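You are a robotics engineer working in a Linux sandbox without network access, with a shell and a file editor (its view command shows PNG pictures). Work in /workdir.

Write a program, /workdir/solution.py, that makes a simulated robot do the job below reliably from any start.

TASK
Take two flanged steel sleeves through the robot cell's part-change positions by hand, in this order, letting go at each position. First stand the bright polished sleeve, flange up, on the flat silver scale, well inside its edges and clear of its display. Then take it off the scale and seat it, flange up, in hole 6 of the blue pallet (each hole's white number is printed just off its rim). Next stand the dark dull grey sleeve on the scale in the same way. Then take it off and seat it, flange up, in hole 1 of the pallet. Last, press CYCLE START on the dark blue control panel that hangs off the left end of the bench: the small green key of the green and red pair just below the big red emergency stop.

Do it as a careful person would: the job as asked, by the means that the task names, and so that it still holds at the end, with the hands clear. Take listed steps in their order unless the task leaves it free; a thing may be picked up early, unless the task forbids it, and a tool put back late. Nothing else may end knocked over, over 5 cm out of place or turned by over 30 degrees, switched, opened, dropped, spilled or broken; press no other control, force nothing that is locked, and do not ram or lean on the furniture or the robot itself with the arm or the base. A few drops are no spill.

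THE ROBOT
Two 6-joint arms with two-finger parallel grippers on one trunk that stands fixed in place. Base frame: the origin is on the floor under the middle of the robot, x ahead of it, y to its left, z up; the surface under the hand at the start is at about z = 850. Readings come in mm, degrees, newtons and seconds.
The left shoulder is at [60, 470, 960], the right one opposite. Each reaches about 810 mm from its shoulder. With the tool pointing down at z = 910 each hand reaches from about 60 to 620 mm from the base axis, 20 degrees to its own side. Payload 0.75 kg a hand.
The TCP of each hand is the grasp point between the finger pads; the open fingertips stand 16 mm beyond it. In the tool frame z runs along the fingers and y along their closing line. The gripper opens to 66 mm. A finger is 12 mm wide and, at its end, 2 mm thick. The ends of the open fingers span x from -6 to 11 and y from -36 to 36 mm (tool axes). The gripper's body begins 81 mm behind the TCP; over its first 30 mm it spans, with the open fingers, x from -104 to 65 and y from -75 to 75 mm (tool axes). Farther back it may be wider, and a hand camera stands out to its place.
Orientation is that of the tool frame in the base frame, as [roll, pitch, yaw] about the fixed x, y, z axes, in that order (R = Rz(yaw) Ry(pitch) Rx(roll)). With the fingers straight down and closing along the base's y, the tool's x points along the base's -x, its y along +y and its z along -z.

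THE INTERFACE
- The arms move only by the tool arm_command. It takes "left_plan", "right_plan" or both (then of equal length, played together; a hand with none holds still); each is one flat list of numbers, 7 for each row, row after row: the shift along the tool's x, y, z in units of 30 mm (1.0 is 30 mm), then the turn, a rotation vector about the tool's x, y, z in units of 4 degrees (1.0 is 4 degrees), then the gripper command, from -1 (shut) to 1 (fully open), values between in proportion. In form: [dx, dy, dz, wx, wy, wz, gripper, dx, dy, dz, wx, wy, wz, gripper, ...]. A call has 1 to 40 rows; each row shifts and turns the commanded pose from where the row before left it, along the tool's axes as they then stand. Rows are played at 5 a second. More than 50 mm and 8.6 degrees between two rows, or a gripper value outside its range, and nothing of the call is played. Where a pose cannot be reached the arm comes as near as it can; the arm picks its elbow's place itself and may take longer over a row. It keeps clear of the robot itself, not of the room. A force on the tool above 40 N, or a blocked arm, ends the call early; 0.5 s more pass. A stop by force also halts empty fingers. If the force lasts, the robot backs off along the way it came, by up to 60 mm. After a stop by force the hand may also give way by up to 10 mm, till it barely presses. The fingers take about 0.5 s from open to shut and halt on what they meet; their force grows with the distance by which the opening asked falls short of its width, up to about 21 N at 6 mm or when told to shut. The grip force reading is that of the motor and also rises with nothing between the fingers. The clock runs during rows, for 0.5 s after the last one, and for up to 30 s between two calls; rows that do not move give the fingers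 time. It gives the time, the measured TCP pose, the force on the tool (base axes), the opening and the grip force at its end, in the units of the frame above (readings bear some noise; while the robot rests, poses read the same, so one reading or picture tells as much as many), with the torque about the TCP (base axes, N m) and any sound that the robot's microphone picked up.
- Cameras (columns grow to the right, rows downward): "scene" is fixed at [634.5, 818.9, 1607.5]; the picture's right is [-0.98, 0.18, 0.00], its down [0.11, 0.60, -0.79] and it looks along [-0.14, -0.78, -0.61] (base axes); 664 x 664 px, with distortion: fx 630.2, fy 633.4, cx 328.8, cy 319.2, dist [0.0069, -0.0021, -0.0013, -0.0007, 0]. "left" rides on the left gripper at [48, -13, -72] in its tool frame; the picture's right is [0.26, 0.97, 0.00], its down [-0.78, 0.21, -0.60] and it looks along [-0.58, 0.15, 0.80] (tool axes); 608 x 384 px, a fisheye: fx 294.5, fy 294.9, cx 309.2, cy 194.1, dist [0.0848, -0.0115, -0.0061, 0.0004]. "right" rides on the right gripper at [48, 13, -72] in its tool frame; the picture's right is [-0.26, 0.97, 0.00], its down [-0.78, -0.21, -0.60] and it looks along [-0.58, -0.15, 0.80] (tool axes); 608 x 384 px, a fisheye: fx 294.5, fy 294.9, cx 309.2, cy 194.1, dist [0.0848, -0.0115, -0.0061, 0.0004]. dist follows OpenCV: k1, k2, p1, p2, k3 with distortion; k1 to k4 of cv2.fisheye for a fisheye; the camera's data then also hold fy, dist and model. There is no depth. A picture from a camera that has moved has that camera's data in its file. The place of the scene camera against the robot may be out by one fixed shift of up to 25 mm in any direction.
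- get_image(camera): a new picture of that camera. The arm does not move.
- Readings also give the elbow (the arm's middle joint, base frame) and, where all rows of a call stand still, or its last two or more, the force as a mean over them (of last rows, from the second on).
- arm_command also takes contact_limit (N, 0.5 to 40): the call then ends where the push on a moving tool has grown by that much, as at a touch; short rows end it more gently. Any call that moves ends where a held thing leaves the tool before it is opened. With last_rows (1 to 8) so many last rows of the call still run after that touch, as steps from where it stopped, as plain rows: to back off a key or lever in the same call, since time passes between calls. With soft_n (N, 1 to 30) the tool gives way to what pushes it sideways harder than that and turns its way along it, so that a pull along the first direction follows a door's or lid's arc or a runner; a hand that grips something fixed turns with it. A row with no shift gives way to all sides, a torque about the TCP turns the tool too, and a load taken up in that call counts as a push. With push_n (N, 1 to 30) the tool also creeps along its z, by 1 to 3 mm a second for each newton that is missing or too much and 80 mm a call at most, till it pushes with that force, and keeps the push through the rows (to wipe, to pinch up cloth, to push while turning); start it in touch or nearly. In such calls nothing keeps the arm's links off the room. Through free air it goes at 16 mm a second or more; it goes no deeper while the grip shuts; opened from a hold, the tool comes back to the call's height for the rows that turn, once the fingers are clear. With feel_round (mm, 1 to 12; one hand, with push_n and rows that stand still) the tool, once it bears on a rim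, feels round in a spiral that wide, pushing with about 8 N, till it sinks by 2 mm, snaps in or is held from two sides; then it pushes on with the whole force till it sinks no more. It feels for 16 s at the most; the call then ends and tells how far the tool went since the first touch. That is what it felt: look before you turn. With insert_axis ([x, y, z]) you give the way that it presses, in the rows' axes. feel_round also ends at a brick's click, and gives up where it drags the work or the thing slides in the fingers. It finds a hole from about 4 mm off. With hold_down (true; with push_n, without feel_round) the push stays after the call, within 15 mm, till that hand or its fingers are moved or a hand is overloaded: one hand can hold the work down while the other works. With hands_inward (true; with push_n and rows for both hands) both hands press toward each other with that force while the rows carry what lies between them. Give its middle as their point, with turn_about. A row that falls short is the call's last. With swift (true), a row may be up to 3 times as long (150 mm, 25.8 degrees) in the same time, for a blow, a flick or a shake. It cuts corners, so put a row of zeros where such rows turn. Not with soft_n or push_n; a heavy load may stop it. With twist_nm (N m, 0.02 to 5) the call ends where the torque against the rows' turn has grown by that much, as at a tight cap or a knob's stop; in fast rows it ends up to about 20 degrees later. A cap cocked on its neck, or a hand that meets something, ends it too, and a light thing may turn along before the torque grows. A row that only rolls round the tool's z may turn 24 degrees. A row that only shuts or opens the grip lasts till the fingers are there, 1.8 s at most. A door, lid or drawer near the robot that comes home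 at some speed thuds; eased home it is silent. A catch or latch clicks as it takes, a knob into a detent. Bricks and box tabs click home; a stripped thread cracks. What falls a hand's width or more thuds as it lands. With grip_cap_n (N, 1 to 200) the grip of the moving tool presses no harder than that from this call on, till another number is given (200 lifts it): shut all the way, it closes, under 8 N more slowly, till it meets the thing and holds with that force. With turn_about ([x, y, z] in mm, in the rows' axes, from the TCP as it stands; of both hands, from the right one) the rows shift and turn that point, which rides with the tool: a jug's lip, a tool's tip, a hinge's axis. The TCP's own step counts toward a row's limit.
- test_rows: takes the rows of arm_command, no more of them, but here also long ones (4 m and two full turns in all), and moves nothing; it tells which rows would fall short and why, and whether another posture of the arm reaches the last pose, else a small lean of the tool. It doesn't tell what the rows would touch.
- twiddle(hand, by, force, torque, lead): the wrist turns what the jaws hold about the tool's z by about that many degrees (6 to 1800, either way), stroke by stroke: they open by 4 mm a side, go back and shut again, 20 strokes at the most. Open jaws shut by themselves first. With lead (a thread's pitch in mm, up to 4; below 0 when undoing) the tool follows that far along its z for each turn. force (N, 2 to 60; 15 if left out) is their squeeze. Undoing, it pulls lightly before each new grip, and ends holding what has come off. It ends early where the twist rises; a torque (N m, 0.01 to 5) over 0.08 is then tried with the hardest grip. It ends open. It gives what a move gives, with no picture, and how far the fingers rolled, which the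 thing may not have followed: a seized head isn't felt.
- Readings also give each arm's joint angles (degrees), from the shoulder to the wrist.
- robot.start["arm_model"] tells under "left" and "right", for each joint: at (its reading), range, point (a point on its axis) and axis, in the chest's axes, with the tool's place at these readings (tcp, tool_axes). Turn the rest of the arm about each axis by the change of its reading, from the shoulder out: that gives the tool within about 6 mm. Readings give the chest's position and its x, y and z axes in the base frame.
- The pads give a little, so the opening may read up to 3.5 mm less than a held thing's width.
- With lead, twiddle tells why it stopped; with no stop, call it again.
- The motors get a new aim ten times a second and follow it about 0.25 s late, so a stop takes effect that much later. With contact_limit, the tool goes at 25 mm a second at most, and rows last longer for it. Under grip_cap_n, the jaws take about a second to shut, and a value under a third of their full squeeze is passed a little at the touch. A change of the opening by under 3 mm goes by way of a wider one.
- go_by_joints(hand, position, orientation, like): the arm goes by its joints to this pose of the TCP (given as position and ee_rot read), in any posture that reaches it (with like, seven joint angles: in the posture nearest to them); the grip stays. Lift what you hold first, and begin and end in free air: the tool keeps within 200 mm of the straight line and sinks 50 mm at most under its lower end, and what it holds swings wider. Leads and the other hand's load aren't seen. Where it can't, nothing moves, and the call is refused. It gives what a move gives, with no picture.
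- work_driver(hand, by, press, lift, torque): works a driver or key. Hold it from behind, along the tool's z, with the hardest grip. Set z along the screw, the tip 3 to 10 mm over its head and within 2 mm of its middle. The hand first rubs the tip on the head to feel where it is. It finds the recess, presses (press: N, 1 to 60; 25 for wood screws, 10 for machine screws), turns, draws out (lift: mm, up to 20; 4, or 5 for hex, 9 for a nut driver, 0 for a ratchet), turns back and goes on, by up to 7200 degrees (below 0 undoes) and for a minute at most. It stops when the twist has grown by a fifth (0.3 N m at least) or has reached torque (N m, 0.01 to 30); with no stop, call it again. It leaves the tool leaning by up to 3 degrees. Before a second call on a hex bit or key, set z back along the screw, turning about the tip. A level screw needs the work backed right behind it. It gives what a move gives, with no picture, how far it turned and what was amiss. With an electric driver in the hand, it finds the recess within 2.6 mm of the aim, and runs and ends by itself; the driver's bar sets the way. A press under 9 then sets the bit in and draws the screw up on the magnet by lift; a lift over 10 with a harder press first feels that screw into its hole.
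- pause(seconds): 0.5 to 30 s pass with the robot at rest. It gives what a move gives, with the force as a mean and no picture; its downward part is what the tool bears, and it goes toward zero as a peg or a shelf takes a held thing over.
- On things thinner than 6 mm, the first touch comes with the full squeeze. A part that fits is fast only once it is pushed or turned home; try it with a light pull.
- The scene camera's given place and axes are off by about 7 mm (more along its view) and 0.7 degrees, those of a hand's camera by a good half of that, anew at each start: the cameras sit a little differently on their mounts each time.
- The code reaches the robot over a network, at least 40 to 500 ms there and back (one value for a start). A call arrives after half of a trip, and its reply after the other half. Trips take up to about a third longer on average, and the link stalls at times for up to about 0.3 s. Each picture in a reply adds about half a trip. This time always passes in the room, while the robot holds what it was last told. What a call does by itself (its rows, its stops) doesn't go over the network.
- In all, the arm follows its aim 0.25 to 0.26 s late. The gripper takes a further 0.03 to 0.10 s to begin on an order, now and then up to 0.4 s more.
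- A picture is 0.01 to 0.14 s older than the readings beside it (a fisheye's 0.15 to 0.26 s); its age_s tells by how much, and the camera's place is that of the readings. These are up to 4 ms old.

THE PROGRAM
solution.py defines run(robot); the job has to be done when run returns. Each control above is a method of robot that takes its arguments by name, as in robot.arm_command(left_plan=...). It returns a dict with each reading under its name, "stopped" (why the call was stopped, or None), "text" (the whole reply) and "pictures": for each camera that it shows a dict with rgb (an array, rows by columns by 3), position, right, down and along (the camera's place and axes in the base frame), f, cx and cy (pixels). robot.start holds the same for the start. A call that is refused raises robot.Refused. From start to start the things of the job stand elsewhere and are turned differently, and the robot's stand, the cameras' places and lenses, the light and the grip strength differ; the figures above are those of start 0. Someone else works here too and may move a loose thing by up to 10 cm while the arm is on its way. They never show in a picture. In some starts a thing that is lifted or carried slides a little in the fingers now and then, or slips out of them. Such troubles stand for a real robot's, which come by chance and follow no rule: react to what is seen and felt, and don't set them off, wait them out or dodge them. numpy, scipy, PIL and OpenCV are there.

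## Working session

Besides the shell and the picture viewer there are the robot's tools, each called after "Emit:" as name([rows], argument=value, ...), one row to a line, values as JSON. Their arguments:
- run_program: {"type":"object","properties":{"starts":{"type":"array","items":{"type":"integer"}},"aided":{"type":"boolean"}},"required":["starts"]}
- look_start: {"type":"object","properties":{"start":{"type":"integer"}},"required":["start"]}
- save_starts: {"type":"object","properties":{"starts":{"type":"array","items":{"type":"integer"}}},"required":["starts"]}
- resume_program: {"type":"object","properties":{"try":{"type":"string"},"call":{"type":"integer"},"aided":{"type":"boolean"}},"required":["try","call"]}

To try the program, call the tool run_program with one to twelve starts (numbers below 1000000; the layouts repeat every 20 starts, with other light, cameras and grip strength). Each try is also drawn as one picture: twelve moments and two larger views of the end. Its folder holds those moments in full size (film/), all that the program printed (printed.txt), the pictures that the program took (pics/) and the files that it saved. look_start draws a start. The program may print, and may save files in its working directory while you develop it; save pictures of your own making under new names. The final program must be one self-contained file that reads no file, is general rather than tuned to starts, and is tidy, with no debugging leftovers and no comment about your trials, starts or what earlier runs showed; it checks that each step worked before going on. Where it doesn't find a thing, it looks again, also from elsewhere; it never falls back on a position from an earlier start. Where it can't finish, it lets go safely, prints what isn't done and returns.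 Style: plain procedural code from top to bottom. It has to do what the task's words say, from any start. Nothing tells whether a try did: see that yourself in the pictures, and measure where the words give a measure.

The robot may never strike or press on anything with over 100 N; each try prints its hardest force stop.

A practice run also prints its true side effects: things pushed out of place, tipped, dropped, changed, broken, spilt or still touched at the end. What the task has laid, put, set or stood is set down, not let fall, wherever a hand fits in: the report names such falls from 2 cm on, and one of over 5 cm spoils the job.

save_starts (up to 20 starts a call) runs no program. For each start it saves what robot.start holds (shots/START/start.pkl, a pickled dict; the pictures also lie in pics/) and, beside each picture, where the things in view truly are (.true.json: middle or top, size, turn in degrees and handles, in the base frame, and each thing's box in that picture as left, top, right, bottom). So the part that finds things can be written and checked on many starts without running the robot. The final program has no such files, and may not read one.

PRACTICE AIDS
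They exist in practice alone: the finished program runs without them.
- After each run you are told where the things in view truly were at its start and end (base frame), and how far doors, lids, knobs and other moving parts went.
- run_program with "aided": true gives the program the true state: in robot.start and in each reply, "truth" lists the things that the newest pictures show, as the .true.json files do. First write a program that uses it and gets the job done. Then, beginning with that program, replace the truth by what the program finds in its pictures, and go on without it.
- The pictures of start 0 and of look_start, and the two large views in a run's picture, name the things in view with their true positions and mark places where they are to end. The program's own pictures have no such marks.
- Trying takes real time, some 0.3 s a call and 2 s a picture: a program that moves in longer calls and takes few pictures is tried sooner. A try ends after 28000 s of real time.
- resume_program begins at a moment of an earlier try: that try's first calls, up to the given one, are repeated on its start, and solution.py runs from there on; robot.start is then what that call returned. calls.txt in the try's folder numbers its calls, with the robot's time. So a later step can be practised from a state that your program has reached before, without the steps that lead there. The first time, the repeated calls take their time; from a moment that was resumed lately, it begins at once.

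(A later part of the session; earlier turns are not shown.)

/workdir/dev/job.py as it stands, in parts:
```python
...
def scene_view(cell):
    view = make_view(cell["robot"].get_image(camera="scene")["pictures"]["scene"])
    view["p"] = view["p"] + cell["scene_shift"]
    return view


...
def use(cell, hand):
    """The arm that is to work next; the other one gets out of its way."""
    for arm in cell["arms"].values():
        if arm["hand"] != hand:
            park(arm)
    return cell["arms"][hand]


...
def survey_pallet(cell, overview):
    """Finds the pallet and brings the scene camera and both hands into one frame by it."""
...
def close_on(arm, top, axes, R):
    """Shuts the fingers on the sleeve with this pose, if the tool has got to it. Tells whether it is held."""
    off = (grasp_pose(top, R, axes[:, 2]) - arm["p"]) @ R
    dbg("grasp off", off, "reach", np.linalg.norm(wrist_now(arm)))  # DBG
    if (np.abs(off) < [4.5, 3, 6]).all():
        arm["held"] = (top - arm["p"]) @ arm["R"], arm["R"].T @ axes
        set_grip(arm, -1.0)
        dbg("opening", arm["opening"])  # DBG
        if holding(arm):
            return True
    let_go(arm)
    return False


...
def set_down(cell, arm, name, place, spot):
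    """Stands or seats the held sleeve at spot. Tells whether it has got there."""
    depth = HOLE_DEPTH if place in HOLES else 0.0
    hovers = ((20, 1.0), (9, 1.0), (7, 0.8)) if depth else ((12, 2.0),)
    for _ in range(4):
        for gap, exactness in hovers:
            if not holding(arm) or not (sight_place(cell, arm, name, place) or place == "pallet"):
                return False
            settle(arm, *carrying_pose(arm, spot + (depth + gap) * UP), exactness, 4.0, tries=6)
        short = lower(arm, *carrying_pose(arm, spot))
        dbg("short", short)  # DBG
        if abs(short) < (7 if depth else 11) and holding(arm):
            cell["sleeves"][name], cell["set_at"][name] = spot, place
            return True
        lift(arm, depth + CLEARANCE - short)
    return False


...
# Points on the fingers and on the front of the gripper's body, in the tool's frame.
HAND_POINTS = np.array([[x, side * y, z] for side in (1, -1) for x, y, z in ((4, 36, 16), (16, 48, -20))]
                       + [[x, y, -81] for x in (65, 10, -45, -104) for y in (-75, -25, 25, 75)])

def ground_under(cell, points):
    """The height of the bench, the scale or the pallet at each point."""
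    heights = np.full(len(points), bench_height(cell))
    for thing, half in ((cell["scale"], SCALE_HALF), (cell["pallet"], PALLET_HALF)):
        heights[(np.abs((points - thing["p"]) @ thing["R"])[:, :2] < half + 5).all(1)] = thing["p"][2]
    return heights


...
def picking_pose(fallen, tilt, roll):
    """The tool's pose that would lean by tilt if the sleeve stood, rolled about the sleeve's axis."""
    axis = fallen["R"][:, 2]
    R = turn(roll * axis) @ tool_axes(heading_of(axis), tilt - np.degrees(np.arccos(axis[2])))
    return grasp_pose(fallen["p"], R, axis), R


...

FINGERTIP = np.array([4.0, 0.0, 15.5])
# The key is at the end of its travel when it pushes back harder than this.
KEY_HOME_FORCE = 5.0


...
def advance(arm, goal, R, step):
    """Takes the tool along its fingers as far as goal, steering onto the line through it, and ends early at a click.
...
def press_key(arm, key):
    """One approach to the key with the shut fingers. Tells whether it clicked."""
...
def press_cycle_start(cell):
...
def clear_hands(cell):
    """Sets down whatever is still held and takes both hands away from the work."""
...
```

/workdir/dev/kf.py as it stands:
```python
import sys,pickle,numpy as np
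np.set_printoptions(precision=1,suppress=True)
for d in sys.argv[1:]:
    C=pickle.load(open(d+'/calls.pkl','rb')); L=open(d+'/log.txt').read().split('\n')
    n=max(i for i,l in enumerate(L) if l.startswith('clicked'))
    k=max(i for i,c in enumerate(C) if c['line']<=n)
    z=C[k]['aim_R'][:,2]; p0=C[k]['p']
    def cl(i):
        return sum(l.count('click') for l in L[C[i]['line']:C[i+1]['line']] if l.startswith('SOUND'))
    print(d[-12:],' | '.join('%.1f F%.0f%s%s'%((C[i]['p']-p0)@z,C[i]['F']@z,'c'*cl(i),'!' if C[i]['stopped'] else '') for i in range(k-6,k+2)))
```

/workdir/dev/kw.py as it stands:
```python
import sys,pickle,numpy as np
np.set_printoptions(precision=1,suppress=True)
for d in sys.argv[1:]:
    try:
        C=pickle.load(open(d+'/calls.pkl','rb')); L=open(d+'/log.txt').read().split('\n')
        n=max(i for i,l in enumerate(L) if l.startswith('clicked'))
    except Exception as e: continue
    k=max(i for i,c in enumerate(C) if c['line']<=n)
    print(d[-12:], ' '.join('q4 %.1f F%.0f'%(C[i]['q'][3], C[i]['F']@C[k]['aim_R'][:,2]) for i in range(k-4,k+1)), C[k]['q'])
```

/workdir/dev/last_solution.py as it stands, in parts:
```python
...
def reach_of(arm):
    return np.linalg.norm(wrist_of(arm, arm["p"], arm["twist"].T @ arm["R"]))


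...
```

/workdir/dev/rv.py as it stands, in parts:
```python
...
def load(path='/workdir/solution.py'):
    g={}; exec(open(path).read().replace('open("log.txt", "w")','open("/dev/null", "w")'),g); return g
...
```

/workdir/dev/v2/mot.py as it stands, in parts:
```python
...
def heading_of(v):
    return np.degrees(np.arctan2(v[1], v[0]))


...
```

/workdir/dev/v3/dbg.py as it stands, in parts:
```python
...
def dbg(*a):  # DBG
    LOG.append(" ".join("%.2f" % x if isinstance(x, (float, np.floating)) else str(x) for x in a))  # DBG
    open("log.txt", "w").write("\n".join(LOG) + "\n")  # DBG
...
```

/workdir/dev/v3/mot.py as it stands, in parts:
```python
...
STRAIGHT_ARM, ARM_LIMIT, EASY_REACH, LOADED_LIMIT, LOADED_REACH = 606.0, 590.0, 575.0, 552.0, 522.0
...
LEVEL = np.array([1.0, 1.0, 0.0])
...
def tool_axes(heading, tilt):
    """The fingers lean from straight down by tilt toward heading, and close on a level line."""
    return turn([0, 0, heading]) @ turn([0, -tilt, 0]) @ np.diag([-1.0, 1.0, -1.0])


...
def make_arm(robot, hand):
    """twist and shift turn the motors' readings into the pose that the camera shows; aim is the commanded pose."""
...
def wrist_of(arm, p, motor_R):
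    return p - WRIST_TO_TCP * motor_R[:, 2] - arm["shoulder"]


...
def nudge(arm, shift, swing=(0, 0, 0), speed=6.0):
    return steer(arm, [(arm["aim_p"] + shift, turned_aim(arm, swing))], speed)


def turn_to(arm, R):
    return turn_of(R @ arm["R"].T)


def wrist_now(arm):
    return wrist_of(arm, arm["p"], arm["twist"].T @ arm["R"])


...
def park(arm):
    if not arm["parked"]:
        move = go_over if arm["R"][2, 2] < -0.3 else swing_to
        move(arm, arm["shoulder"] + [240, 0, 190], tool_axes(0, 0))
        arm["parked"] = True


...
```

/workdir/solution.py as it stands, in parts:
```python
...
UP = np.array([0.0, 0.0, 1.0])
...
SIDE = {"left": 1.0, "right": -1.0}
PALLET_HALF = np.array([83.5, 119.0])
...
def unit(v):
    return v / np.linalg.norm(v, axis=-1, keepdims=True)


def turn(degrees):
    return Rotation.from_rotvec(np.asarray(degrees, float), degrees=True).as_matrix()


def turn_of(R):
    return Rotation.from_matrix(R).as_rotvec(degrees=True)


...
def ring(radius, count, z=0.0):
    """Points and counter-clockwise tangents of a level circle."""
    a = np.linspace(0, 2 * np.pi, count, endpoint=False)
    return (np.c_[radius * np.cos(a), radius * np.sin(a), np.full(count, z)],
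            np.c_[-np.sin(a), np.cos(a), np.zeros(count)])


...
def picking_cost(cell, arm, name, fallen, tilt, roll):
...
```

```bash
cd /workdir; for i in $(seq 0 19); do echo -n "$i:$(grep -o '"name": "cycle start key", "centre": [^]]*' -i shots/$i/pics/*.true.json | head -1 | sed 's/.*\[//') | "; done; echo; python3 - <<'E'
import pickle,numpy as np
for d in ('017_start47','025_start127','025_start126','018_start57','024_start122'):
    C=pickle.load(open(f'/workdir/runs/{d}/calls.pkl','rb')); L=open(f'/workdir/runs/{d}/log.txt').read().split('\n')
    n=max(i for i,l in enumerate(L) if l.startswith('clicked'))
    k=max(i for i,c in enumerate(C) if c['line']<=n)
    print(d,[round(float(np.linalg.norm(C[i]['aim']-200*C[i]['aim_R'][:,2]-[60,470,960])),1) for i in range(k-5,k+1)])
E
cat dev/build.sh; cat dev/exp7.py; grep -n "ARM_LIMIT" dev/mot.py dev/job.py
```

```text
0:830.0, 374.0, 1118.0 | 1:780.0, 424.0, 1118.0 | 2:830.0, 324.0, 1118.0 | 3:830.0, 374.0, 1118.0 | 4:780.0, 374.0, 1118.0 | 5:830.0, 424.0, 1118.0 | 6:830.0, 374.0, 1118.0 | 7:830.0, 324.0, 1118.0 | 8:830.0, 374.0, 1118.0 | 9:780.0, 374.0, 1118.0 | 10:830.0, 374.0, 1118.0 | 11:830.0, 324.0, 1118.0 | 12:780.0, 374.0, 1118.0 | 13:780.0, 374.0, 1118.0 | 14:780.0, 424.0, 1118.0 | 15:830.0, 424.0, 1118.0 | 16:780.0, 374.0, 1118.0 | 17:830.0, 374.0, 1118.0 | 18:780.0, 424.0, 1118.0 | 19:830.0, 424.0, 1118.0 | 
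017_start47 [577.4, 581.4, 583.0, 584.6, 586.1, 587.6]
025_start127 [579.5, 583.5, 585.1, 586.7, 586.1, 586.9]
025_start126 [571.5, 575.4, 577.1, 578.7, 579.5, 580.3]
018_start57 [568.8, 572.8, 576.8, 578.4, 580.0, 581.6]
024_start122 [572.1, 576.2, 577.7, 579.3, 580.9, 581.7]
#!/bin/sh
# build.sh        -> solution.py with logging;  build.sh final -> without
cd /workdir
if [ "$1" = final ]; then cat dev/vis.py dev/vis2.py dev/vis3.py dev/mot.py dev/job.py | grep -v '# DBG$' > solution.py
else cat dev/vis.py dev/vis2.py dev/vis3.py dev/dbg.py dev/mot.py dev/job.py > solution.py; fi
python3 dev/lint.py; python3 -c "import ast;ast.parse(open('solution.py').read())"


def run(robot):
    cell = dict(robot=robot, arms={hand: make_arm(robot, hand) for hand in SIDE}, scene_shift=np.zeros(3), sleeves={}, mishaps=[], set_at={})
    survey(cell)
    rng = np.random.default_rng(int(abs(robot.start["pictures"]["scene"]["position"][0]) * 10))
    def truth(s):
        r = robot.get_image(camera="scene")
        t = [(t["name"][0], t["centre"], t["tilt"]) for t in r["truth"] if "sleeve" in t["name"]]
        print(s, t); dbg("EVENT truth", s, t)
    for attempt in range(4):
        name = "polished" if attempt % 2 == 0 or np.linalg.norm((cell["sleeves"]["dull"] - cell["arms"]["left"]["shoulder"]) * LEVEL) > 620 else "dull"
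        arm = use(cell, "left")
        if not grasp(cell, arm, name, max(25.0, tilt_to_reach(arm, cell["sleeves"][name], LOADED_REACH))):
            survey(cell); continue
        while True:
            off = rng.uniform(-35, 70), rng.uniform(-110, 60)
            spot = cell["pallet"]["p"] + [*off, 62]
            if np.linalg.norm((spot - arm["shoulder"]) * LEVEL) < 600 and all(np.linalg.norm((spot - o) * LEVEL) > 100 for o in others(cell, name)):
                break
        carry(cell, arm, name, spot)
        a = rng.uniform(0, 6.28)
        nudge(arm, 0 * UP, 40 * np.array([np.cos(a), np.sin(a), 0]), 14.0)
        set_grip(arm, 1.0); arm["held"] = None
        cell["sleeves"][name] = arm["p"]
        nudge(arm, 50 * UP, speed=15.0)
        park(arm); truth("dropped")
        cell["mishaps"] = []
        try:
            survey(cell)
        except Unfinished as e:
            print(e); truth("failed"); break
        truth("after")
    clear_hands(cell)
dev/mot.py:6:STRAIGHT_ARM, ARM_LIMIT, EASY_REACH, LOADED_LIMIT, LOADED_REACH = 606.0, 590.0, 575.0, 552.0, 522.0
dev/mot.py:53:    excess = np.hypot(*wrist[:2]) - np.sqrt(max(ARM_LIMIT ** 2 - wrist[2] ** 2, 1.0))
dev/job.py:192:    if place == "pallet" and tilt_to_reach(arm, start, ARM_LIMIT - 2) <= MOST_TILT:
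```

```bash
cd /workdir; mkdir -p dev/v4 && cp dev/{vis,vis2,vis3,dbg,mot,job}.py dev/v4/; grep -n "def advance" -A 16 dev/job.py; grep -n "def press_key" -A 38 dev/job.py; sed -n 1,10p dev/mot.py; sed -n 36,56p dev/mot.py; sed -n 152,160p dev/mot.py
```

```text
734:def advance(arm, goal, R, step):
735-    """Takes the tool along its fingers as far as goal, steering onto the line through it, and ends early at a click.
736-
737-    Steady steps keep each joint turning one way, so that its friction does not make the tool hunt."""
738-    for _ in range(25):
739-        off = (goal - arm["p"]) @ R
740-        dbg("    advance", off, "lag", (arm["p"] - arm["aim_p"]) @ R, arm["force"] @ R)  # DBG
741-        if off[2] < 1:
742-            return True
743-        if nudge(arm, R @ [*np.clip(0.7 * off[:2], -2 * step, 2 * step), step], 0.5 * turn_to(arm, R)) or arm["clicked"]:
744-            break
745-    return False
746-
747-
748-def press_key(arm, key):
749-    """One approach to the key with the shut fingers. Tells whether it clicked."""
750-    R = pressing_axes(arm, key)
748:def press_key(arm, key):
749-    """One approach to the key with the shut fingers. Tells whether it clicked."""
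750-    R = pressing_axes(arm, key)
751-    arm["grip"] = -1.0
752-    travel(arm, [(key["p"] - R @ (FINGERTIP + [0, 0, gap]) + rise * UP, R) for gap, rise in ((170, 15), (120, 0))])
753-    for gap, step in ((70, 12.0), (32, 7.0), (7, 4.0)):
754-        key = sight_key(arm, key)
755-        if key is None or not advance(arm, key["p"] - R @ (FINGERTIP + [0, 0, gap]), R, step):
756-            return False
757-    if np.hypot(*((key["p"] - arm["p"]) @ R - FINGERTIP)[:2]) > 4.5:
758-        return False
759-    friction = arm["force"]
760-    advance(arm, key["p"] - R @ (FINGERTIP - [0, 0, 7]), R, 1.6)
761-    if not arm["clicked"]:
762-        return False
763-    for _ in range(3):
764-        if (friction - arm["force"]) @ R[:, 2] > KEY_HOME_FORCE or nudge(arm, 0.8 * R[:, 2]):
765-            break
766-    return True
767-
768-
769-def press_cycle_start(cell):
770-    arm = use(cell, "left")
771-    park(arm)
772-    for _ in range(5):
773-        clicked = press_key(arm, look_for_key(arm))
774-        dbg("clicked", clicked)  # DBG
775-        nudge(arm, -25 * arm["R"][:, 2])
776-        nudge(arm, -110 * arm["R"][:, 2], speed=15.0)
777-        if clicked:
778-            return
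779-    raise Unfinished("CYCLE START did not click")
780-
781-
782-def clear_hands(cell):
783-    """Sets down whatever is still held and takes both hands away from the work."""
784-    for arm in cell["arms"].values():
785-        try:
786-            if arm["held"] is not None and holding(arm):


WRIST_TO_TCP = 200.0
# Distances from shoulder to wrist. On an arm that is nearly straight, the joints' friction reads as a
# large force on the tool, and the more so under load.
STRAIGHT_ARM, ARM_LIMIT, EASY_REACH, LOADED_LIMIT, LOADED_REACH = 606.0, 590.0, 575.0, 552.0, 522.0
GRASP_POINT = np.array([3.0, 0.0, 2.0])
LEVEL = np.array([1.0, 1.0, 0.0])


    """twist and shift turn the motors' readings into the pose that the camera shows; aim is the commanded pose."""
    start = robot.start
    arm = dict(robot=robot, hand=hand, twist=np.eye(3), shift=np.zeros(3), grip=1.0, held=None, parked=True,
               shoulder=np.add(start["arm_model"][hand]["point"][1], start["chest position"]))
    take_readings(arm, start)
    arm["aim_p"], arm["aim_R"] = arm["p"], arm["R"]
    arm["mount"] = calibrate_camera(hand, start["pictures"][hand])
    return arm


def wrist_of(arm, p, motor_R):
    return p - WRIST_TO_TCP * motor_R[:, 2] - arm["shoulder"]


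def within_reach(arm, p, motor_R):
    """The nearest place to p, at its height, that leaves the elbow a little bent."""
    wrist = wrist_of(arm, p, motor_R)
    excess = np.hypot(*wrist[:2]) - np.sqrt(max(ARM_LIMIT ** 2 - wrist[2] ** 2, 1.0))
    return p - max(excess, 0.0) * unit(wrist * LEVEL)


def turn_to(arm, R):
    return turn_of(R @ arm["R"].T)


def wrist_now(arm):
    return wrist_of(arm, arm["p"], arm["twist"].T @ arm["R"])


def settle(arm, p, R, level=0.8, height=1.5, angle=0.8, tries=8):
```

```bash
cd /workdir; python3 - <<'E'
import re
j=open('dev/job.py').read()
old=j[j.index("def advance(arm"):j.index("def press_key(arm")]
new='''def advance(arm, goal, R, step):
    """Takes the tool along its fingers as far as goal, steering onto the line through it, and ends early at a click.

    Steady steps keep each joint turning one way, so that its friction does not make the tool hunt. On the stretched
    arm that friction can trip the force stop, so a stop counts only if the tool has got no farther since the last."""
    left_at_stop = np.inf
    for _ in range(40):
        off, lead = (goal - arm["p"]) @ R, (arm["aim_p"] - arm["p"]) @ R
        dbg("    advance", off, "lag", (arm["p"] - arm["aim_p"]) @ R, arm["force"] @ R)  # DBG
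        if off[2] < 1:
            return True
        stopped = nudge(arm, R @ [*np.clip(0.7 * off[:2], -2 * step, 2 * step), step], 0.5 * turn_to(arm, R))
        left = (goal - arm["p"]) @ R[:, 2]
        if arm["clicked"] or stopped and left > left_at_stop - 0.3:
            break
        if stopped:
            left_at_stop = left
            nudge(arm, R @ (lead * LEVEL))
    return False


'''
j=j.replace(old,new)
j=j.replace('''    arm = use(cell, "left")
    park(arm)
    for _ in range(5):''','''    arm = use(cell, "left")
    park(arm)
    arm["limit"] = PRESSING_LIMIT
    for _ in range(5):''')
j=j.replace('''FINGERTIP = np.array([4.0, 0.0, 15.5])
''','''FINGERTIP = np.array([4.0, 0.0, 15.5])
# How far the wrist may be sent from the shoulder to reach the panel.
PRESSING_LIMIT = 600.0
''')
j=j.replace('np.linalg.norm(wrist_now(arm))','np.linalg.norm(wrist_of(arm, arm["p"], arm["twist"].T @ arm["R"]))')
open('dev/job.py','w').write(j)
m=open('dev/mot.py').read()
m=m.replace('''def wrist_now(arm):
    return wrist_of(arm, arm["p"], arm["twist"].T @ arm["R"])


''','')
m=m.replace('max(ARM_LIMIT ** 2 - wrist[2] ** 2','max(arm["limit"] ** 2 - wrist[2] ** 2')
m=m.replace('''               shoulder=np.add(''','''               limit=ARM_LIMIT, shoulder=np.add(''')
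open('dev/mot.py','w').write(m)
E
cat > dev/exp8.py <<'E'


def pressing_axes(arm, key):
    square = tool_axes(heading_of(key["R"][:, 0]), 90)
    line = key["p"] - arm["shoulder"]
    swing = turn_of(tool_axes(heading_of(line), 90 + np.degrees(np.arcsin(unit(line)[2]))) @ square.T)
    want = (591, 594)[int(abs(arm["robot"].start["pictures"]["scene"]["position"][0]) * 10) % 2]
    for part in np.linspace(0, 1, 21):
        R = turn(part * swing) @ square
        d = np.linalg.norm(wrist_of(arm, key["p"] - R @ FINGERTIP, arm["twist"].T @ R))
        if d < want - 8:
            break
    dbg("EVENT part", part, d)
    return R


def run(robot):
    cell = dict(robot=robot, arms={hand: make_arm(robot, hand) for hand in SIDE}, scene_shift=np.zeros(3), sleeves={}, mishaps=[], set_at={})
    survey_pallet(cell, scene_view(cell))
    try:
        press_cycle_start(cell)
    except Unfinished as e:
        print(e)
    clear_hands(cell)
E
sh dev/build.sh; cat dev/exp8.py >> solution.py
```

```text
(no output)
```

Emit:
run_program(starts=[147,167,187,207,142,151])

```text
start 147: the program ran to its end; ended at 88 s after 47 calls; force stops 1, the hardest at 40 N; side effects: none; picture: runs/026_start147/film.png
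truly, at the start (base frame, mm): polished sleeve middle [510.0, 114.0, 881.0], turned -44.0 degrees; bench scale pan top [418.0, -209.0, 868.0], turned -90.0 degrees; pallet nest 6 top [350.0, -57.0, 858.0], turned -90.0 degrees; dull sleeve middle [606.0, 79.0, 881.0], turned -146.0 degrees; pallet nest 1 top [430.0, 99.0, 858.0], turned -90.0 degrees; cycle start key middle [830.0, 324.0, 1118.0], slid to -0.0 (shut 0.0, open 2.0); bench scale tare button middle [314.0, -264.0, 869.0], slid to -0.0 (shut 0.0, open 2.0); fixture key middle [537.0, -290.0, 941.0], turned -90.0 degrees; fixture key switch middle [551.0, -290.0, 941.0], turned to -0.0 degrees (shut 0.0, open 90.0); plain spare fixture key middle [521.0, -290.0, 909.0], turned to 0.0 degrees (shut 0.0, open 80.0); path clear button middle [590.0, -538.0, 916.0], slid to -0.0 (shut 0.0, open 4.0); touch pad five middle [585.0, -390.0, 911.0], slid to -0.0 (shut 0.0, open 5.0); path selector middle [605.0, -485.0, 919.0], turned to 40.0 degrees (shut 0.0, open 120.0); bench scale middle [400.0, -209.0, 859.0], turned -90.0 degrees; touch pad three middle [635.0, -290.0, 961.0], slid to -0.0 (shut 0.0, open 5.0); touch pad six middle [705.0, -410.0, 991.0], slid to -0.0 (shut 0.0, open 5.0)
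truly, at the end (base frame, mm): polished sleeve middle [510.0, 114.0, 881.0], turned -44.0 degrees; bench scale pan top [418.0, -209.0, 868.0], turned -90.0 degrees; pallet nest 6 top [350.0, -57.0, 858.0], turned -90.0 degrees; dull sleeve middle [606.0, 79.0, 881.0], turned -146.0 degrees; pallet nest 1 top [430.0, 99.0, 858.0], turned -90.0 degrees; cycle start key middle [830.0, 324.0, 1118.0], slid to -0.0 (shut 0.0, open 2.0); bench scale tare button middle [314.0, -264.0, 869.0], slid to -0.0 (shut 0.0, open 2.0); fixture key middle [537.0, -290.0, 941.0], turned -90.0 degrees; fixture key switch middle [551.0, -290.0, 941.0], turned to -0.0 degrees (shut 0.0, open 90.0); plain spare fixture key middle [521.0, -290.0, 909.0], turned to 0.0 degrees (shut 0.0, open 80.0); path clear button middle [590.0, -538.0, 916.0], slid to -0.0 (shut 0.0, open 4.0); touch pad five middle [585.0, -390.0, 911.0], slid to -0.0 (shut 0.0, open 5.0); path selector middle [605.0, -485.0, 919.0], turned to 40.0 degrees (shut 0.0, open 120.0); bench scale middle [400.0, -209.0, 859.0], turned -90.0 degrees; touch pad three middle [635.0, -290.0, 961.0], slid to -0.0 (shut 0.0, open 5.0); touch pad six middle [705.0, -410.0, 991.0], slid to -0.0 (shut 0.0, open 5.0)
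truly, parts that move: cycle start key slides from 0 (shut) to 2 (open) mm: -0 at the start, -0 to 1.6 on the way, -0 at the end; bench scale tare button slides from 0 (shut) to 2 (open) mm: -0 at the start, -0 to -0 on the way, -0 at the end; fixture key switch turns from 0 (shut) to 90 (open) degrees: -0 at the start, -0 to -0 on the way, -0 at the end; plain spare fixture key turns from 0 (shut) to 80 (open) degrees: 0 at the start, 0 to 0 on the way, 0 at the end; path clear button slides from 0 (shut) to 4 (open) mm: -0 at the start, -0 to -0 on the way, -0 at the end; touch pad five slides from 0 (shut) to 5 (open) mm: -0 at the start, -0 to -0 on the way, -0 at the end; path selector turns from 0 (shut) to 120 (open) degrees: 40 at the start, 40 to 40 on the way, 40 at the end; touch pad three slides from 0 (shut) to 5 (open) mm: -0 at the start, -0 to -0 on the way, -0 at the end

start 167: the program ran to its end; ended at 77 s after 48 calls; force stops 0; side effects: none; picture: runs/026_start167/film.png
truly, at the start (base frame, mm): polished sleeve middle [510.0, 114.0, 881.0], turned -44.0 degrees; bench scale pan top [418.0, -209.0, 868.0], turned -90.0 degrees; pallet nest 6 top [350.0, -57.0, 858.0], turned -90.0 degrees; dull sleeve middle [606.0, 79.0, 881.0], turned -146.0 degrees; pallet nest 1 top [430.0, 99.0, 858.0], turned -90.0 degrees; cycle start key middle [830.0, 324.0, 1118.0], slid to -0.0 (shut 0.0, open 2.0); bench scale tare button middle [314.0, -264.0, 869.0], slid to -0.0 (shut 0.0, open 2.0); fixture key middle [537.0, -290.0, 941.0], turned -90.0 degrees; fixture key switch middle [551.0, -290.0, 941.0], turned to -0.0 degrees (shut 0.0, open 90.0); plain spare fixture key middle [521.0, -290.0, 909.0], turned to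 0.0 degrees (shut 0.0, open 80.0); path clear button middle [590.0, -538.0, 916.0], slid to -0.0 (shut 0.0, open 4.0); touch pad five middle [585.0, -390.0, 911.0], slid to -0.0 (shut 0.0, open 5.0); path selector middle [605.0, -485.0, 919.0], turned to 40.0 degrees (shut 0.0, open 120.0); bench scale middle [400.0, -209.0, 859.0], turned -90.0 degrees; touch pad three middle [635.0, -290.0, 961.0], slid to -0.0 (shut 0.0, open 5.0); touch pad six middle [705.0, -410.0, 991.0], slid to -0.0 (shut 0.0, open 5.0)
truly, at the end (base frame, mm): polished sleeve middle [510.0, 114.0, 881.0], turned -44.0 degrees; bench scale pan top [418.0, -209.0, 868.0], turned -90.0 degrees; pallet nest 6 top [350.0, -57.0, 858.0], turned -90.0 degrees; dull sleeve middle [606.0, 79.0, 881.0], turned -146.0 degrees; pallet nest 1 top [430.0, 99.0, 858.0], turned -90.0 degrees; cycle start key middle [830.0, 324.0, 1118.0], slid to -0.0 (shut 0.0, open 2.0); bench scale tare button middle [314.0, -264.0, 869.0], slid to -0.0 (shut 0.0, open 2.0); fixture key middle [537.0, -290.0, 941.0], turned -90.0 degrees; fixture key switch middle [551.0, -290.0, 941.0], turned to -0.0 degrees (shut 0.0, open 90.0); plain spare fixture key middle [521.0, -290.0, 909.0], turned to 0.0 degrees (shut 0.0, open 80.0); path clear button middle [590.0, -538.0, 916.0], slid to -0.0 (shut 0.0, open 4.0); touch pad five middle [585.0, -390.0, 911.0], slid to -0.0 (shut 0.0, open 5.0); path selector middle [605.0, -485.0, 919.0], turned to 40.0 degrees (shut 0.0, open 120.0); bench scale middle [400.0, -209.0, 859.0], turned -90.0 degrees; touch pad three middle [635.0, -290.0, 961.0], slid to -0.0 (shut 0.0, open 5.0); touch pad six middle [705.0, -410.0, 991.0], slid to -0.0 (shut 0.0, open 5.0)
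truly, parts that move: cycle start key slides from 0 (shut) to 2 (open) mm: -0 at the start, -0 to 1.6 on the way, -0 at the end; bench scale tare button slides from 0 (shut) to 2 (open) mm: -0 at the start, -0 to -0 on the way, -0 at the end; fixture key switch turns from 0 (shut) to 90 (open) degrees: -0 at the start, -0 to -0 on the way, -0 at the end; plain spare fixture key turns from 0 (shut) to 80 (open) degrees: 0 at the start, 0 to 0 on the way, 0 at the end; path clear button slides from 0 (shut) to 4 (open) mm: -0 at the start, -0 to -0 on the way, -0 at the end; touch pad five slides from 0 (shut) to 5 (open) mm: -0 at the start, -0 to -0 on the way, -0 at the end; path selector turns from 0 (shut) to 120 (open) degrees: 40 at the start, 40 to 40 on the way, 40 at the end; touch pad three slides from 0 (shut) to 5 (open) mm: -0 at the start, -0 to -0 on the way, -0 at the end

start 187: the program ran to its end; ended at 83 s after 47 calls; force stops 0; side effects: none; picture: runs/026_start187/film.png
truly, at the start (base frame, mm): polished sleeve middle [510.0, 114.0, 881.0], turned -44.0 degrees; bench scale pan top [418.0, -209.0, 868.0], turned -90.0 degrees; pallet nest 6 top [350.0, -57.0, 858.0], turned -90.0 degrees; dull sleeve middle [606.0, 79.0, 881.0], turned -146.0 degrees; pallet nest 1 top [430.0, 99.0, 858.0], turned -90.0 degrees; cycle start key middle [830.0, 324.0, 1118.0], slid to -0.0 (shut 0.0, open 2.0); bench scale tare button middle [314.0, -264.0, 869.0], slid to -0.0 (shut 0.0, open 2.0); fixture key middle [537.0, -290.0, 941.0], turned -90.0 degrees; plain spare fixture key middle [521.0, -290.0, 909.0], turned to 0.0 degrees (shut 0.0, open 80.0); path clear button middle [590.0, -538.0, 916.0], slid to -0.0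 (shut 0.0, open 4.0); touch pad five middle [585.0, -390.0, 911.0], slid to -0.0 (shut 0.0, open 5.0); path selector middle [605.0, -485.0, 919.0], turned to 40.0 degrees (shut 0.0, open 120.0); bench scale middle [400.0, -209.0, 859.0], turned -90.0 degrees; touch pad three middle [635.0, -290.0, 961.0], slid to -0.0 (shut 0.0, open 5.0); touch pad six middle [705.0, -410.0, 991.0], slid to -0.0 (shut 0.0, open 5.0)
truly, at the end (base frame, mm): polished sleeve middle [510.0, 114.0, 881.0], turned -44.0 degrees; bench scale pan top [418.0, -209.0, 868.0], turned -90.0 degrees; pallet nest 6 top [350.0, -57.0, 858.0], turned -90.0 degrees; dull sleeve middle [606.0, 79.0, 881.0], turned -146.0 degrees; pallet nest 1 top [430.0, 99.0, 858.0], turned -90.0 degrees; cycle start key middle [830.0, 324.0, 1118.0], slid to -0.0 (shut 0.0, open 2.0); bench scale tare button middle [314.0, -264.0, 869.0], slid to -0.0 (shut 0.0, open 2.0); fixture key middle [537.0, -290.0, 941.0], turned -90.0 degrees; plain spare fixture key middle [521.0, -290.0, 909.0], turned to 0.0 degrees (shut 0.0, open 80.0); path clear button middle [590.0, -538.0, 916.0], slid to -0.0 (shut 0.0, open 4.0); touch pad five middle [585.0, -390.0, 911.0], slid to -0.0 (shut 0.0, open 5.0); path selector middle [605.0, -485.0, 919.0], turned to 40.0 degrees (shut 0.0, open 120.0); bench scale middle [400.0, -209.0, 859.0], turned -90.0 degrees; touch pad three middle [635.0, -290.0, 961.0], slid to -0.0 (shut 0.0, open 5.0); touch pad six middle [705.0, -410.0, 991.0], slid to -0.0 (shut 0.0, open 5.0)
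truly, parts that move: cycle start key slides from 0 (shut) to 2 (open) mm: -0 at the start, -0 to 1.6 on the way, -0 at the end; bench scale tare button slides from 0 (shut) to 2 (open) mm: -0 at the start, -0 to -0 on the way, -0 at the end; plain spare fixture key turns from 0 (shut) to 80 (open) degrees: 0 at the start, 0 to 0 on the way, 0 at the end; path clear button slides from 0 (shut) to 4 (open) mm: -0 at the start, -0 to -0 on the way, -0 at the end; touch pad five slides from 0 (shut) to 5 (open) mm: -0 at the start, -0 to -0 on the way, -0 at the end; path selector turns from 0 (shut) to 120 (open) degrees: 40 at the start, 40 to 40 on the way, 40 at the end; touch pad three slides from 0 (shut) to 5 (open) mm: -0 at the start, -0 to -0 on the way, -0 at the end; touch pad six slides from 0 (shut) to 5 (open) mm: -0 at the start, -0 to -0 on the way, -0 at the end

start 207: the program ran to its end; ended at 74 s after 47 calls; force stops 0; side effects: none; picture: runs/026_start207/film.png
truly, at the start (base frame, mm): polished sleeve middle [510.0, 114.0, 881.0], turned -44.0 degrees; bench scale pan top [418.0, -209.0, 868.0], turned -90.0 degrees; pallet nest 6 top [350.0, -57.0, 858.0], turned -90.0 degrees; dull sleeve middle [606.0, 79.0, 881.0], turned -146.0 degrees; pallet nest 1 top [430.0, 99.0, 858.0], turned -90.0 degrees; cycle start key middle [830.0, 324.0, 1118.0], slid to -0.0 (shut 0.0, open 2.0); bench scale tare button middle [314.0, -264.0, 869.0], slid to -0.0 (shut 0.0, open 2.0); fixture key middle [537.0, -290.0, 941.0], turned -90.0 degrees; plain spare fixture key middle [521.0, -290.0, 909.0], turned to 0.0 degrees (shut 0.0, open 80.0); path clear button middle [590.0, -538.0, 916.0], slid to -0.0 (shut 0.0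, open 4.0); touch pad five middle [585.0, -390.0, 911.0], slid to -0.0 (shut 0.0, open 5.0); path selector middle [605.0, -485.0, 919.0], turned to 40.0 degrees (shut 0.0, open 120.0); bench scale middle [400.0, -209.0, 859.0], turned -90.0 degrees; touch pad three middle [635.0, -290.0, 961.0], slid to -0.0 (shut 0.0, open 5.0); touch pad six middle [705.0, -410.0, 991.0], slid to -0.0 (shut 0.0, open 5.0)
truly, at the end (base frame, mm): polished sleeve middle [510.0, 114.0, 881.0], turned -44.0 degrees; bench scale pan top [418.0, -209.0, 868.0], turned -90.0 degrees; pallet nest 6 top [350.0, -57.0, 858.0], turned -90.0 degrees; dull sleeve middle [606.0, 79.0, 881.0], turned -146.0 degrees; pallet nest 1 top [430.0, 99.0, 858.0], turned -90.0 degrees; cycle start key middle [830.0, 324.0, 1118.0], slid to -0.0 (shut 0.0, open 2.0); bench scale tare button middle [314.0, -264.0, 869.0], slid to -0.0 (shut 0.0, open 2.0); fixture key middle [537.0, -290.0, 941.0], turned -90.0 degrees; plain spare fixture key middle [521.0, -290.0, 909.0], turned to 0.0 degrees (shut 0.0, open 80.0); path clear button middle [590.0, -538.0, 916.0], slid to -0.0 (shut 0.0, open 4.0); touch pad five middle [585.0, -390.0, 911.0], slid to -0.0 (shut 0.0, open 5.0); path selector middle [605.0, -485.0, 919.0], turned to 40.0 degrees (shut 0.0, open 120.0); bench scale middle [400.0, -209.0, 859.0], turned -90.0 degrees; touch pad three middle [635.0, -290.0, 961.0], slid to -0.0 (shut 0.0, open 5.0); touch pad six middle [705.0, -410.0, 991.0], slid to -0.0 (shut 0.0, open 5.0)
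truly, parts that move: cycle start key slides from 0 (shut) to 2 (open) mm: -0 at the start, -0 to 1.6 on the way, -0 at the end; bench scale tare button slides from 0 (shut) to 2 (open) mm: -0 at the start, -0 to -0 on the way, -0 at the end; plain spare fixture key turns from 0 (shut) to 80 (open) degrees: 0 at the start, 0 to 0 on the way, 0 at the end; path clear button slides from 0 (shut) to 4 (open) mm: -0 at the start, -0 to -0 on the way, -0 at the end; touch pad five slides from 0 (shut) to 5 (open) mm: -0 at the start, -0 to -0 on the way, -0 at the end; path selector turns from 0 (shut) to 120 (open) degrees: 40 at the start, 40 to 40 on the way, 40 at the end; touch pad three slides from 0 (shut) to 5 (open) mm: -0 at the start, -0 to -0 on the way, -0 at the end; touch pad six slides from 0 (shut) to 5 (open) mm: -0 at the start, -0 to -0 on the way, -0 at the end

start 142: the program ran to its end; ended at 76 s after 47 calls; force stops 0; side effects: none; picture: runs/026_start142/film.png
truly, at the start (base frame, mm): polished sleeve middle [491.0, 56.0, 881.0], turned -9.0 degrees; bench scale pan top [370.0, -240.0, 868.0], turned -90.0 degrees; pallet nest 6 top [302.0, -88.0, 858.0], turned -90.0 degrees; dull sleeve middle [615.0, -20.0, 881.0], turned -117.0 degrees; pallet nest 1 top [382.0, 68.0, 858.0], turned -90.0 degrees; cycle start key middle [830.0, 324.0, 1118.0], slid to -0.0 (shut 0.0, open 2.0); bench scale tare button middle [266.0, -295.0, 869.0], slid to -0.0 (shut 0.0, open 2.0); fixture key middle [537.0, -290.0, 941.0], turned -90.0 degrees; plain spare fixture key middle [521.0, -290.0, 909.0], turned to 0.0 degrees (shut 0.0, open 80.0); bench scale middle [352.0, -240.0, 859.0], turned -90.0 degrees; path clear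 button middle [590.0, -538.0, 916.0], slid to -0.0 (shut 0.0, open 4.0); touch pad five middle [585.0, -390.0, 911.0], slid to -0.0 (shut 0.0, open 5.0); path selector middle [605.0, -485.0, 919.0], turned to 40.0 degrees (shut 0.0, open 120.0); touch pad three middle [635.0, -290.0, 961.0], slid to -0.0 (shut 0.0, open 5.0); touch pad six middle [705.0, -410.0, 991.0], slid to -0.0 (shut 0.0, open 5.0)
truly, at the end (base frame, mm): polished sleeve middle [491.0, 56.0, 881.0], turned -9.0 degrees; bench scale pan top [370.0, -240.0, 868.0], turned -90.0 degrees; pallet nest 6 top [302.0, -88.0, 858.0], turned -90.0 degrees; dull sleeve middle [615.0, -20.0, 881.0], turned -117.0 degrees; pallet nest 1 top [382.0, 68.0, 858.0], turned -90.0 degrees; cycle start key middle [830.0, 324.0, 1118.0], slid to -0.0 (shut 0.0, open 2.0); bench scale tare button middle [266.0, -295.0, 869.0], slid to -0.0 (shut 0.0, open 2.0); fixture key middle [537.0, -290.0, 941.0], turned -90.0 degrees; plain spare fixture key middle [521.0, -290.0, 909.0], turned to 0.0 degrees (shut 0.0, open 80.0); bench scale middle [352.0, -240.0, 859.0], turned -90.0 degrees; path clear button middle [590.0, -538.0, 916.0], slid to -0.0 (shut 0.0, open 4.0); touch pad five middle [585.0, -390.0, 911.0], slid to -0.0 (shut 0.0, open 5.0); path selector middle [605.0, -485.0, 919.0], turned to 40.0 degrees (shut 0.0, open 120.0); touch pad three middle [635.0, -290.0, 961.0], slid to -0.0 (shut 0.0, open 5.0); touch pad six middle [705.0, -410.0, 991.0], slid to -0.0 (shut 0.0, open 5.0)
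truly, parts that move: cycle start key slides from 0 (shut) to 2 (open) mm: -0 at the start, -0 to 1.6 on the way, -0 at the end; bench scale tare button slides from 0 (shut) to 2 (open) mm: -0 at the start, -0 to -0 on the way, -0 at the end; plain spare fixture key turns from 0 (shut) to 80 (open) degrees: 0 at the start, 0 to 0 on the way, 0 at the end; path clear button slides from 0 (shut) to 4 (open) mm: -0 at the start, -0 to -0 on the way, -0 at the end; touch pad five slides from 0 (shut) to 5 (open) mm: -0 at the start, -0 to -0 on the way, -0 at the end; path selector turns from 0 (shut) to 120 (open) degrees: 40 at the start, 40 to 40 on the way, 40 at the end; touch pad three slides from 0 (shut) to 5 (open) mm: -0 at the start, -0 to -0 on the way, -0 at the end; touch pad six slides from 0 (shut) to 5 (open) mm: -0 at the start, -0 to -0 on the way, -0 at the end

start 151: the program ran to its end; ended at 72 s after 48 calls; force stops 1, the hardest at 40 N; side effects: none; picture: runs/026_start151/film.png
truly, at the start (base frame, mm): polished sleeve middle [498.0, 125.0, 881.0], turned -80.0 degrees; bench scale pan top [418.0, -175.0, 868.0], turned -90.0 degrees; pallet nest 6 top [350.0, -23.0, 858.0], turned -90.0 degrees; dull sleeve middle [633.0, 108.0, 881.0], turned 80.0 degrees; pallet nest 1 top [430.0, 133.0, 858.0], turned -90.0 degrees; cycle start key middle [830.0, 324.0, 1118.0], slid to -0.0 (shut 0.0, open 2.0); fixture key middle [537.0, -290.0, 941.0], turned -90.0 degrees; fixture key ring middle [521.0, -290.0, 930.0], turned to 0.0 degrees (shut 0.0, open 360.0); bench scale tare button middle [314.0, -230.0, 869.0], slid to -0.0 (shut 0.0, open 2.0); fixture key switch middle [551.0, -290.0, 941.0], turned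 to -0.0 degrees (shut 0.0, open 90.0); plain spare fixture key middle [521.0, -290.0, 909.0], turned to 0.0 degrees (shut 0.0, open 80.0); path clear button middle [590.0, -538.0, 916.0], slid to -0.0 (shut 0.0, open 4.0); touch pad five middle [585.0, -390.0, 911.0], slid to -0.0 (shut 0.0, open 5.0); path selector middle [605.0, -485.0, 919.0], turned to 40.0 degrees (shut 0.0, open 120.0); parts pallet middle [390.0, 55.0, 865.0], turned -90.0 degrees; bench scale middle [400.0, -175.0, 859.0], turned -90.0 degrees
truly, at the end (base frame, mm): polished sleeve middle [498.0, 125.0, 881.0], turned -80.0 degrees; bench scale pan top [418.0, -175.0, 868.0], turned -90.0 degrees; pallet nest 6 top [350.0, -23.0, 858.0], turned -90.0 degrees; dull sleeve middle [633.0, 108.0, 881.0], turned 80.0 degrees; pallet nest 1 top [430.0, 133.0, 858.0], turned -90.0 degrees; cycle start key middle [830.0, 324.0, 1118.0], slid to -0.0 (shut 0.0, open 2.0); fixture key middle [537.0, -290.0, 941.0], turned -90.0 degrees; bench scale tare button middle [314.0, -230.0, 869.0], slid to -0.0 (shut 0.0, open 2.0); plain spare fixture key middle [521.0, -290.0, 909.0], turned to 0.0 degrees (shut 0.0, open 80.0); path clear button middle [590.0, -538.0, 916.0], slid to -0.0 (shut 0.0, open 4.0); touch pad five middle [585.0, -390.0, 911.0], slid to -0.0 (shut 0.0, open 5.0); path selector middle [605.0, -485.0, 919.0], turned to 40.0 degrees (shut 0.0, open 120.0); bench scale middle [400.0, -175.0, 859.0], turned -90.0 degrees; touch pad six middle [705.0, -410.0, 991.0], slid to -0.0 (shut 0.0, open 5.0)
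truly, parts that move: cycle start key slides from 0 (shut) to 2 (open) mm: -0 at the start, -0 to 1.6 on the way, -0 at the end; fixture key ring turns from 0 (shut) to 360 (open) degrees: 0 at the start, 0 to 0 on the way, 0 at the end; bench scale tare button slides from 0 (shut) to 2 (open) mm: -0 at the start, -0 to -0 on the way, -0 at the end; fixture key switch turns from 0 (shut) to 90 (open) degrees: -0 at the start, -0 to -0 on the way, -0 at the end; plain spare fixture key turns from 0 (shut) to 80 (open) degrees: 0 at the start, 0 to 0 on the way, 0 at the end; path clear button slides from 0 (shut) to 4 (open) mm: -0 at the start, -0 to -0 on the way, -0 at the end; touch pad five slides from 0 (shut) to 5 (open) mm: -0 at the start, -0 to -0 on the way, -0 at the end; path selector turns from 0 (shut) to 120 (open) degrees: 40 at the start, 40 to 40 on the way, 40 at the end
```

```bash
cd /workdir; python3 dev/kw.py runs/026_* | cut -c1-100; grep -h "EVENT\|^clicked" runs/026_*/log.txt; python3 dev/kf.py runs/026_*
```

```text
026_start142 q4 43.0 F-21 q4 40.3 F-19 q4 39.2 F-20 q4 37.5 F-23 q4 37.2 F-28 [7.6, 51.4, 0.0, 37.2,
026_start147 q4 45.9 F-35 q4 43.2 F-33 q4 41.8 F-36 q4 40.8 F-37 q4 40.3 F-4 [10.0, 52.0, 0.0, 40.3,
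026_start151 q4 41.2 F-12 q4 39.6 F-12 q4 38.5 F-12 q4 37.0 F-13 q4 35.0 F-20 [7.2, 50.9, 0.0, 35.0,
026_start167 q4 41.0 F-17 q4 40.1 F-17 q4 37.9 F-11 q4 36.9 F-15 q4 36.0 F-24 [8.0, 52.1, 0.0, 36.0,
026_start187 q4 43.4 F-20 q4 41.2 F-15 q4 39.6 F-16 q4 38.1 F-16 q4 36.7 F-20 [8.1, 51.9, 0.0, 36.7,
026_start207 q4 43.6 F-22 q4 40.9 F-21 q4 39.8 F-21 q4 38.7 F-18 q4 38.0 F-31 [8.4, 52.2, 0.0, 38.0,
EVENT part 0.00 584.45
clicked True
EVENT part 0.85 582.94
clicked True
EVENT part 0.10 585.15
clicked True
EVENT part 0.40 582.19
clicked True
EVENT part 0.45 582.27
clicked True
EVENT part 0.60 585.52
clicked True
026_start142 -16.9 F-22 | -12.0 F-21 | -9.0 F-21 | -4.3 F-19 | -2.4 F-20 | -0.3 F-23c | 0.0 F-28 | -19.4 F26cccc
026_start147 -16.3 F-32 | -12.4 F-33 | -8.1 F-35 | -4.0 F-33 | -1.8 F-36 | -0.7 F-37c | 0.0 F-4c! | -24.2 F35cccc
026_start151 -15.8 F-15 | -11.4 F-13 | -7.5 F-12 | -5.2 F-12 | -3.9 F-12 | -1.9 F-13 | 0.0 F-20c | -0.5 F-13cccc!
026_start167 -14.5 F-20 | -11.2 F-20 | -6.3 F-17 | -4.7 F-17 | -2.1 F-11 | -1.2 F-15c | 0.0 F-24 | -20.6 F27cccc
026_start187 -17.2 F-23 | -13.2 F-21 | -8.6 F-20 | -5.6 F-15 | -3.2 F-16 | -1.3 F-16 | 0.0 F-20c | -19.2 F24cccc
026_start207 -16.2 F-26 | -12.4 F-27 | -7.7 F-22 | -3.7 F-21 | -2.4 F-21 | -0.9 F-18c | 0.0 F-31 | -21.6 F30cccc
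```

```bash
cd /workdir; python3 - <<'E'
j=open('dev/job.py').read()
j=j.replace('''        nudge(arm, -110 * arm["R"][:, 2], speed=15.0)
        if clicked:''','''        for _ in range(4):
            if not nudge(arm, -110 * arm["R"][:, 2], speed=15.0):
                break
        if clicked:''')
open('dev/job.py','w').write(j)
E
sh dev/build.sh; python3 - <<'E'
import sys; sys.path.insert(0,'/workdir')
from solution import *
fallen=dict(p=np.array([375.9,112.9,876.3]),R=turn([85.4,41.,-114.4]))
print(fallen["R"][:,2].round(2), heading_of(fallen["R"][:,2]))
p,R=picking_pose(fallen,40,0)
print(p,R.round(2))
P=HAND_POINTS@R.T+p
print((P-[391.9,-29.9,877.2])[:4])
print((P-[391.9,-29.9,877.2])[4:][:,2].min())
E
cat dev/rv.py; python3 dev/rv.py runs/025_start128:22
```

```text
[-0.7 -0.7  0.2] -134.26257767004137
[377.4 114.5 874.7] [[ 0.6  0.7  0.4]
 [ 0.6 -0.7  0.4]
 [ 0.6  0.  -0.8]]
[[ 20.1 128.3 -13.2]
 [ 20.8 111.8  23.1]
 [-31.4 178.5 -13.2]
 [-47.9 178.8  23.1]]
2.4845248753297255
import sys,glob,pickle; sys.path.insert(0,'/workdir/dev')
from ld import *; from sheet import sheet
def load(path='/workdir/solution.py'):
    g={}; exec(open(path).read().replace('open("log.txt", "w")','open("/dev/null", "w")'),g); return g
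def looks(d):
    L=pickle.load(open(d+'/looks.pkl','rb')); F=[f for f in sorted(glob.glob(d+'/pics/*.png')) if 'scene' not in f and '000_' not in f]
    assert len(L)==len(F),(len(L),len(F)); return list(zip(L,F))
def view(g,d,n):
    l,f=looks(d)[n]; v=g['hand_view'](l['hand'],pic(f),l['mount'],l['opening'],l['twist'],l['shift']); v['file']=f; v['held']=l['held']; return v
if __name__=='__main__':
    sheet([looks(a.split(':')[0])[int(a.split(':')[1])][1] for a in sys.argv[1:]],'/workdir/dev/z.png',2)
```

View /workdir/dev/z.png

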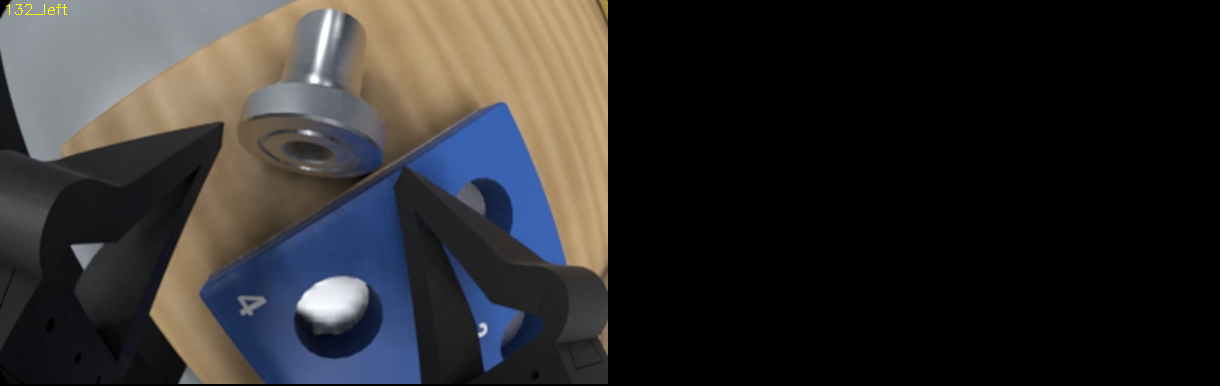

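```bash
cd /workdir; cat > dev/t26.py <<'E'
import sys,pickle; sys.path.insert(0,'/workdir')
import solution as S
from solution import *
def arm(h): return dict(hand=h,shoulder=np.array([60,470*SIDE[h],960.]),twist=np.eye(3))
cell=dict(pallet=dict(p=np.array([391.9,-29.9,877.2]),R=np.eye(3)),scale=dict(p=np.array([399,-253.6,866]),R=np.eye(3)),sleeves={},mishaps=[],arms={h:arm(h) for h in SIDE})
def best(f):
    return min((picking_cost(cell,a,"x",f,t,r),h,t,r) for h,a in cell["arms"].items() for t in range(28,45,4) for r in range(0,360,6))
old=S.HAND_POINTS
new=np.array([[x,side*y,z] for side in (1,-1) for x,y,z in np.linspace((4,36,16),(16,48,-20),4)]+[[x,y,-81] for x in (65,10,-45,-104) for y in (-75,-25,25,75)])
f=dict(p=np.array([375.9,112.9,876.3]),R=turn([85.4,41.,-114.4]))
for P in (old,new):
    S.HAND_POINTS=P; print(best(f))
rng=np.random.default_rng(0); n=np.zeros(3,int)
for _ in range(120):
    h=rng.uniform(0,360); R=turn(h*UP)@turn([0,76,0])
    p=np.array([rng.uniform(300,540),rng.uniform(60,170),0]); 
    pts=np.vstack([ring(29,12)[0],ring(29,12,-12)[0],ring(17,12,-62)[0]])@R.T+p+878*UP
    inside=(np.abs(pts-cell["pallet"]["p"])[:,:2]<PALLET_HALF).all(1)
    if inside.any(): continue
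    d=np.linalg.norm(np.maximum(np.abs(pts-cell["pallet"]["p"])[:,:2]-PALLET_HALF,0),axis=1).min()
    if d>15: continue
    f=dict(p=p+878*UP,R=R); r=[]
    for P in (old,new):
        S.HAND_POINTS=P; r.append(best(f))
    n+= [1,np.isfinite(r[0][0]),np.isfinite(r[1][0])]
    if r[0][1:]!=r[1][1:]: print(round(d),r)
print(n)
E
python3 dev/t26.py
```

```text
(np.float64(12.83234815664048), 'left', 40, 12)
(np.float64(12.83234815664048), 'left', 40, 12)
5 [(np.float64(41.13389230614263), 'left', 44, 336), (inf, 'left', 28, 0)]
3 [(np.float64(11.695508124183544), 'left', 36, 348), (np.float64(27.146625095069236), 'left', 40, 24)]
[13  9  8]
```

```bash
cd /workdir; python3 - <<'E'
j=open('dev/job.py').read()
old=j[j.index("HAND_POINTS = "):j.index("def ground_under")]
new='''FINGER_POINTS = np.linspace((4, 36, 16), (16, 48, -20), 4)
HAND_POINTS = np.vstack([FINGER_POINTS, FINGER_POINTS * [1, -1, 1],
                         [[x, y, -81] for x in (65, 10, -45, -104) for y in (-75, -25, 25, 75)]])


'''
j=j.replace(old,new)
open('dev/job.py','w').write(j)
E
grep -n "best = max(fits, key=lambda fit: fit\[\"match\"\]" -A3 dev/vis3.py; head -8 dev/vis.py; sh dev/build.sh final; awk 'length>120{print FNR": "length}' solution.py | tr '\n' ' '; echo; sed -n '1,6p;60,64p' runs/025_start134/calls.txt | cut -c1-260
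```

```text
72:    best = max(fits, key=lambda fit: fit["match"] * min(fit["seen"], 150))
73-    dbg("   sleeve", fs(best))  # DBG
74-    return best
import cv2
import numpy as np
from scipy.ndimage import map_coordinates
from scipy.spatial.transform import Rotation

UP = np.array([0.0, 0.0, 1.0])
BENCH_Z = 850.0
SIDE = {"left": 1.0, "right": -1.0}
304: 122 352: 125 384: 121 427: 127 495: 126 518: 132 533: 130 549: 125 923: 129 984: 121 1012: 121 1124: 123 1284: 126 1315: 128 1349: 121 1358: 129 
1 0.6 s get_image
2 7.8 s arm_command
3 8.9 s arm_command
4 9.2 s get_image
5 12.0 s arm_command
6 15.1 s arm_command
60 122.0 s get_image
61 125.2 s arm_command
62 126.3 s arm_command
63 127.5 s arm_command
64 128.6 s arm_command
```

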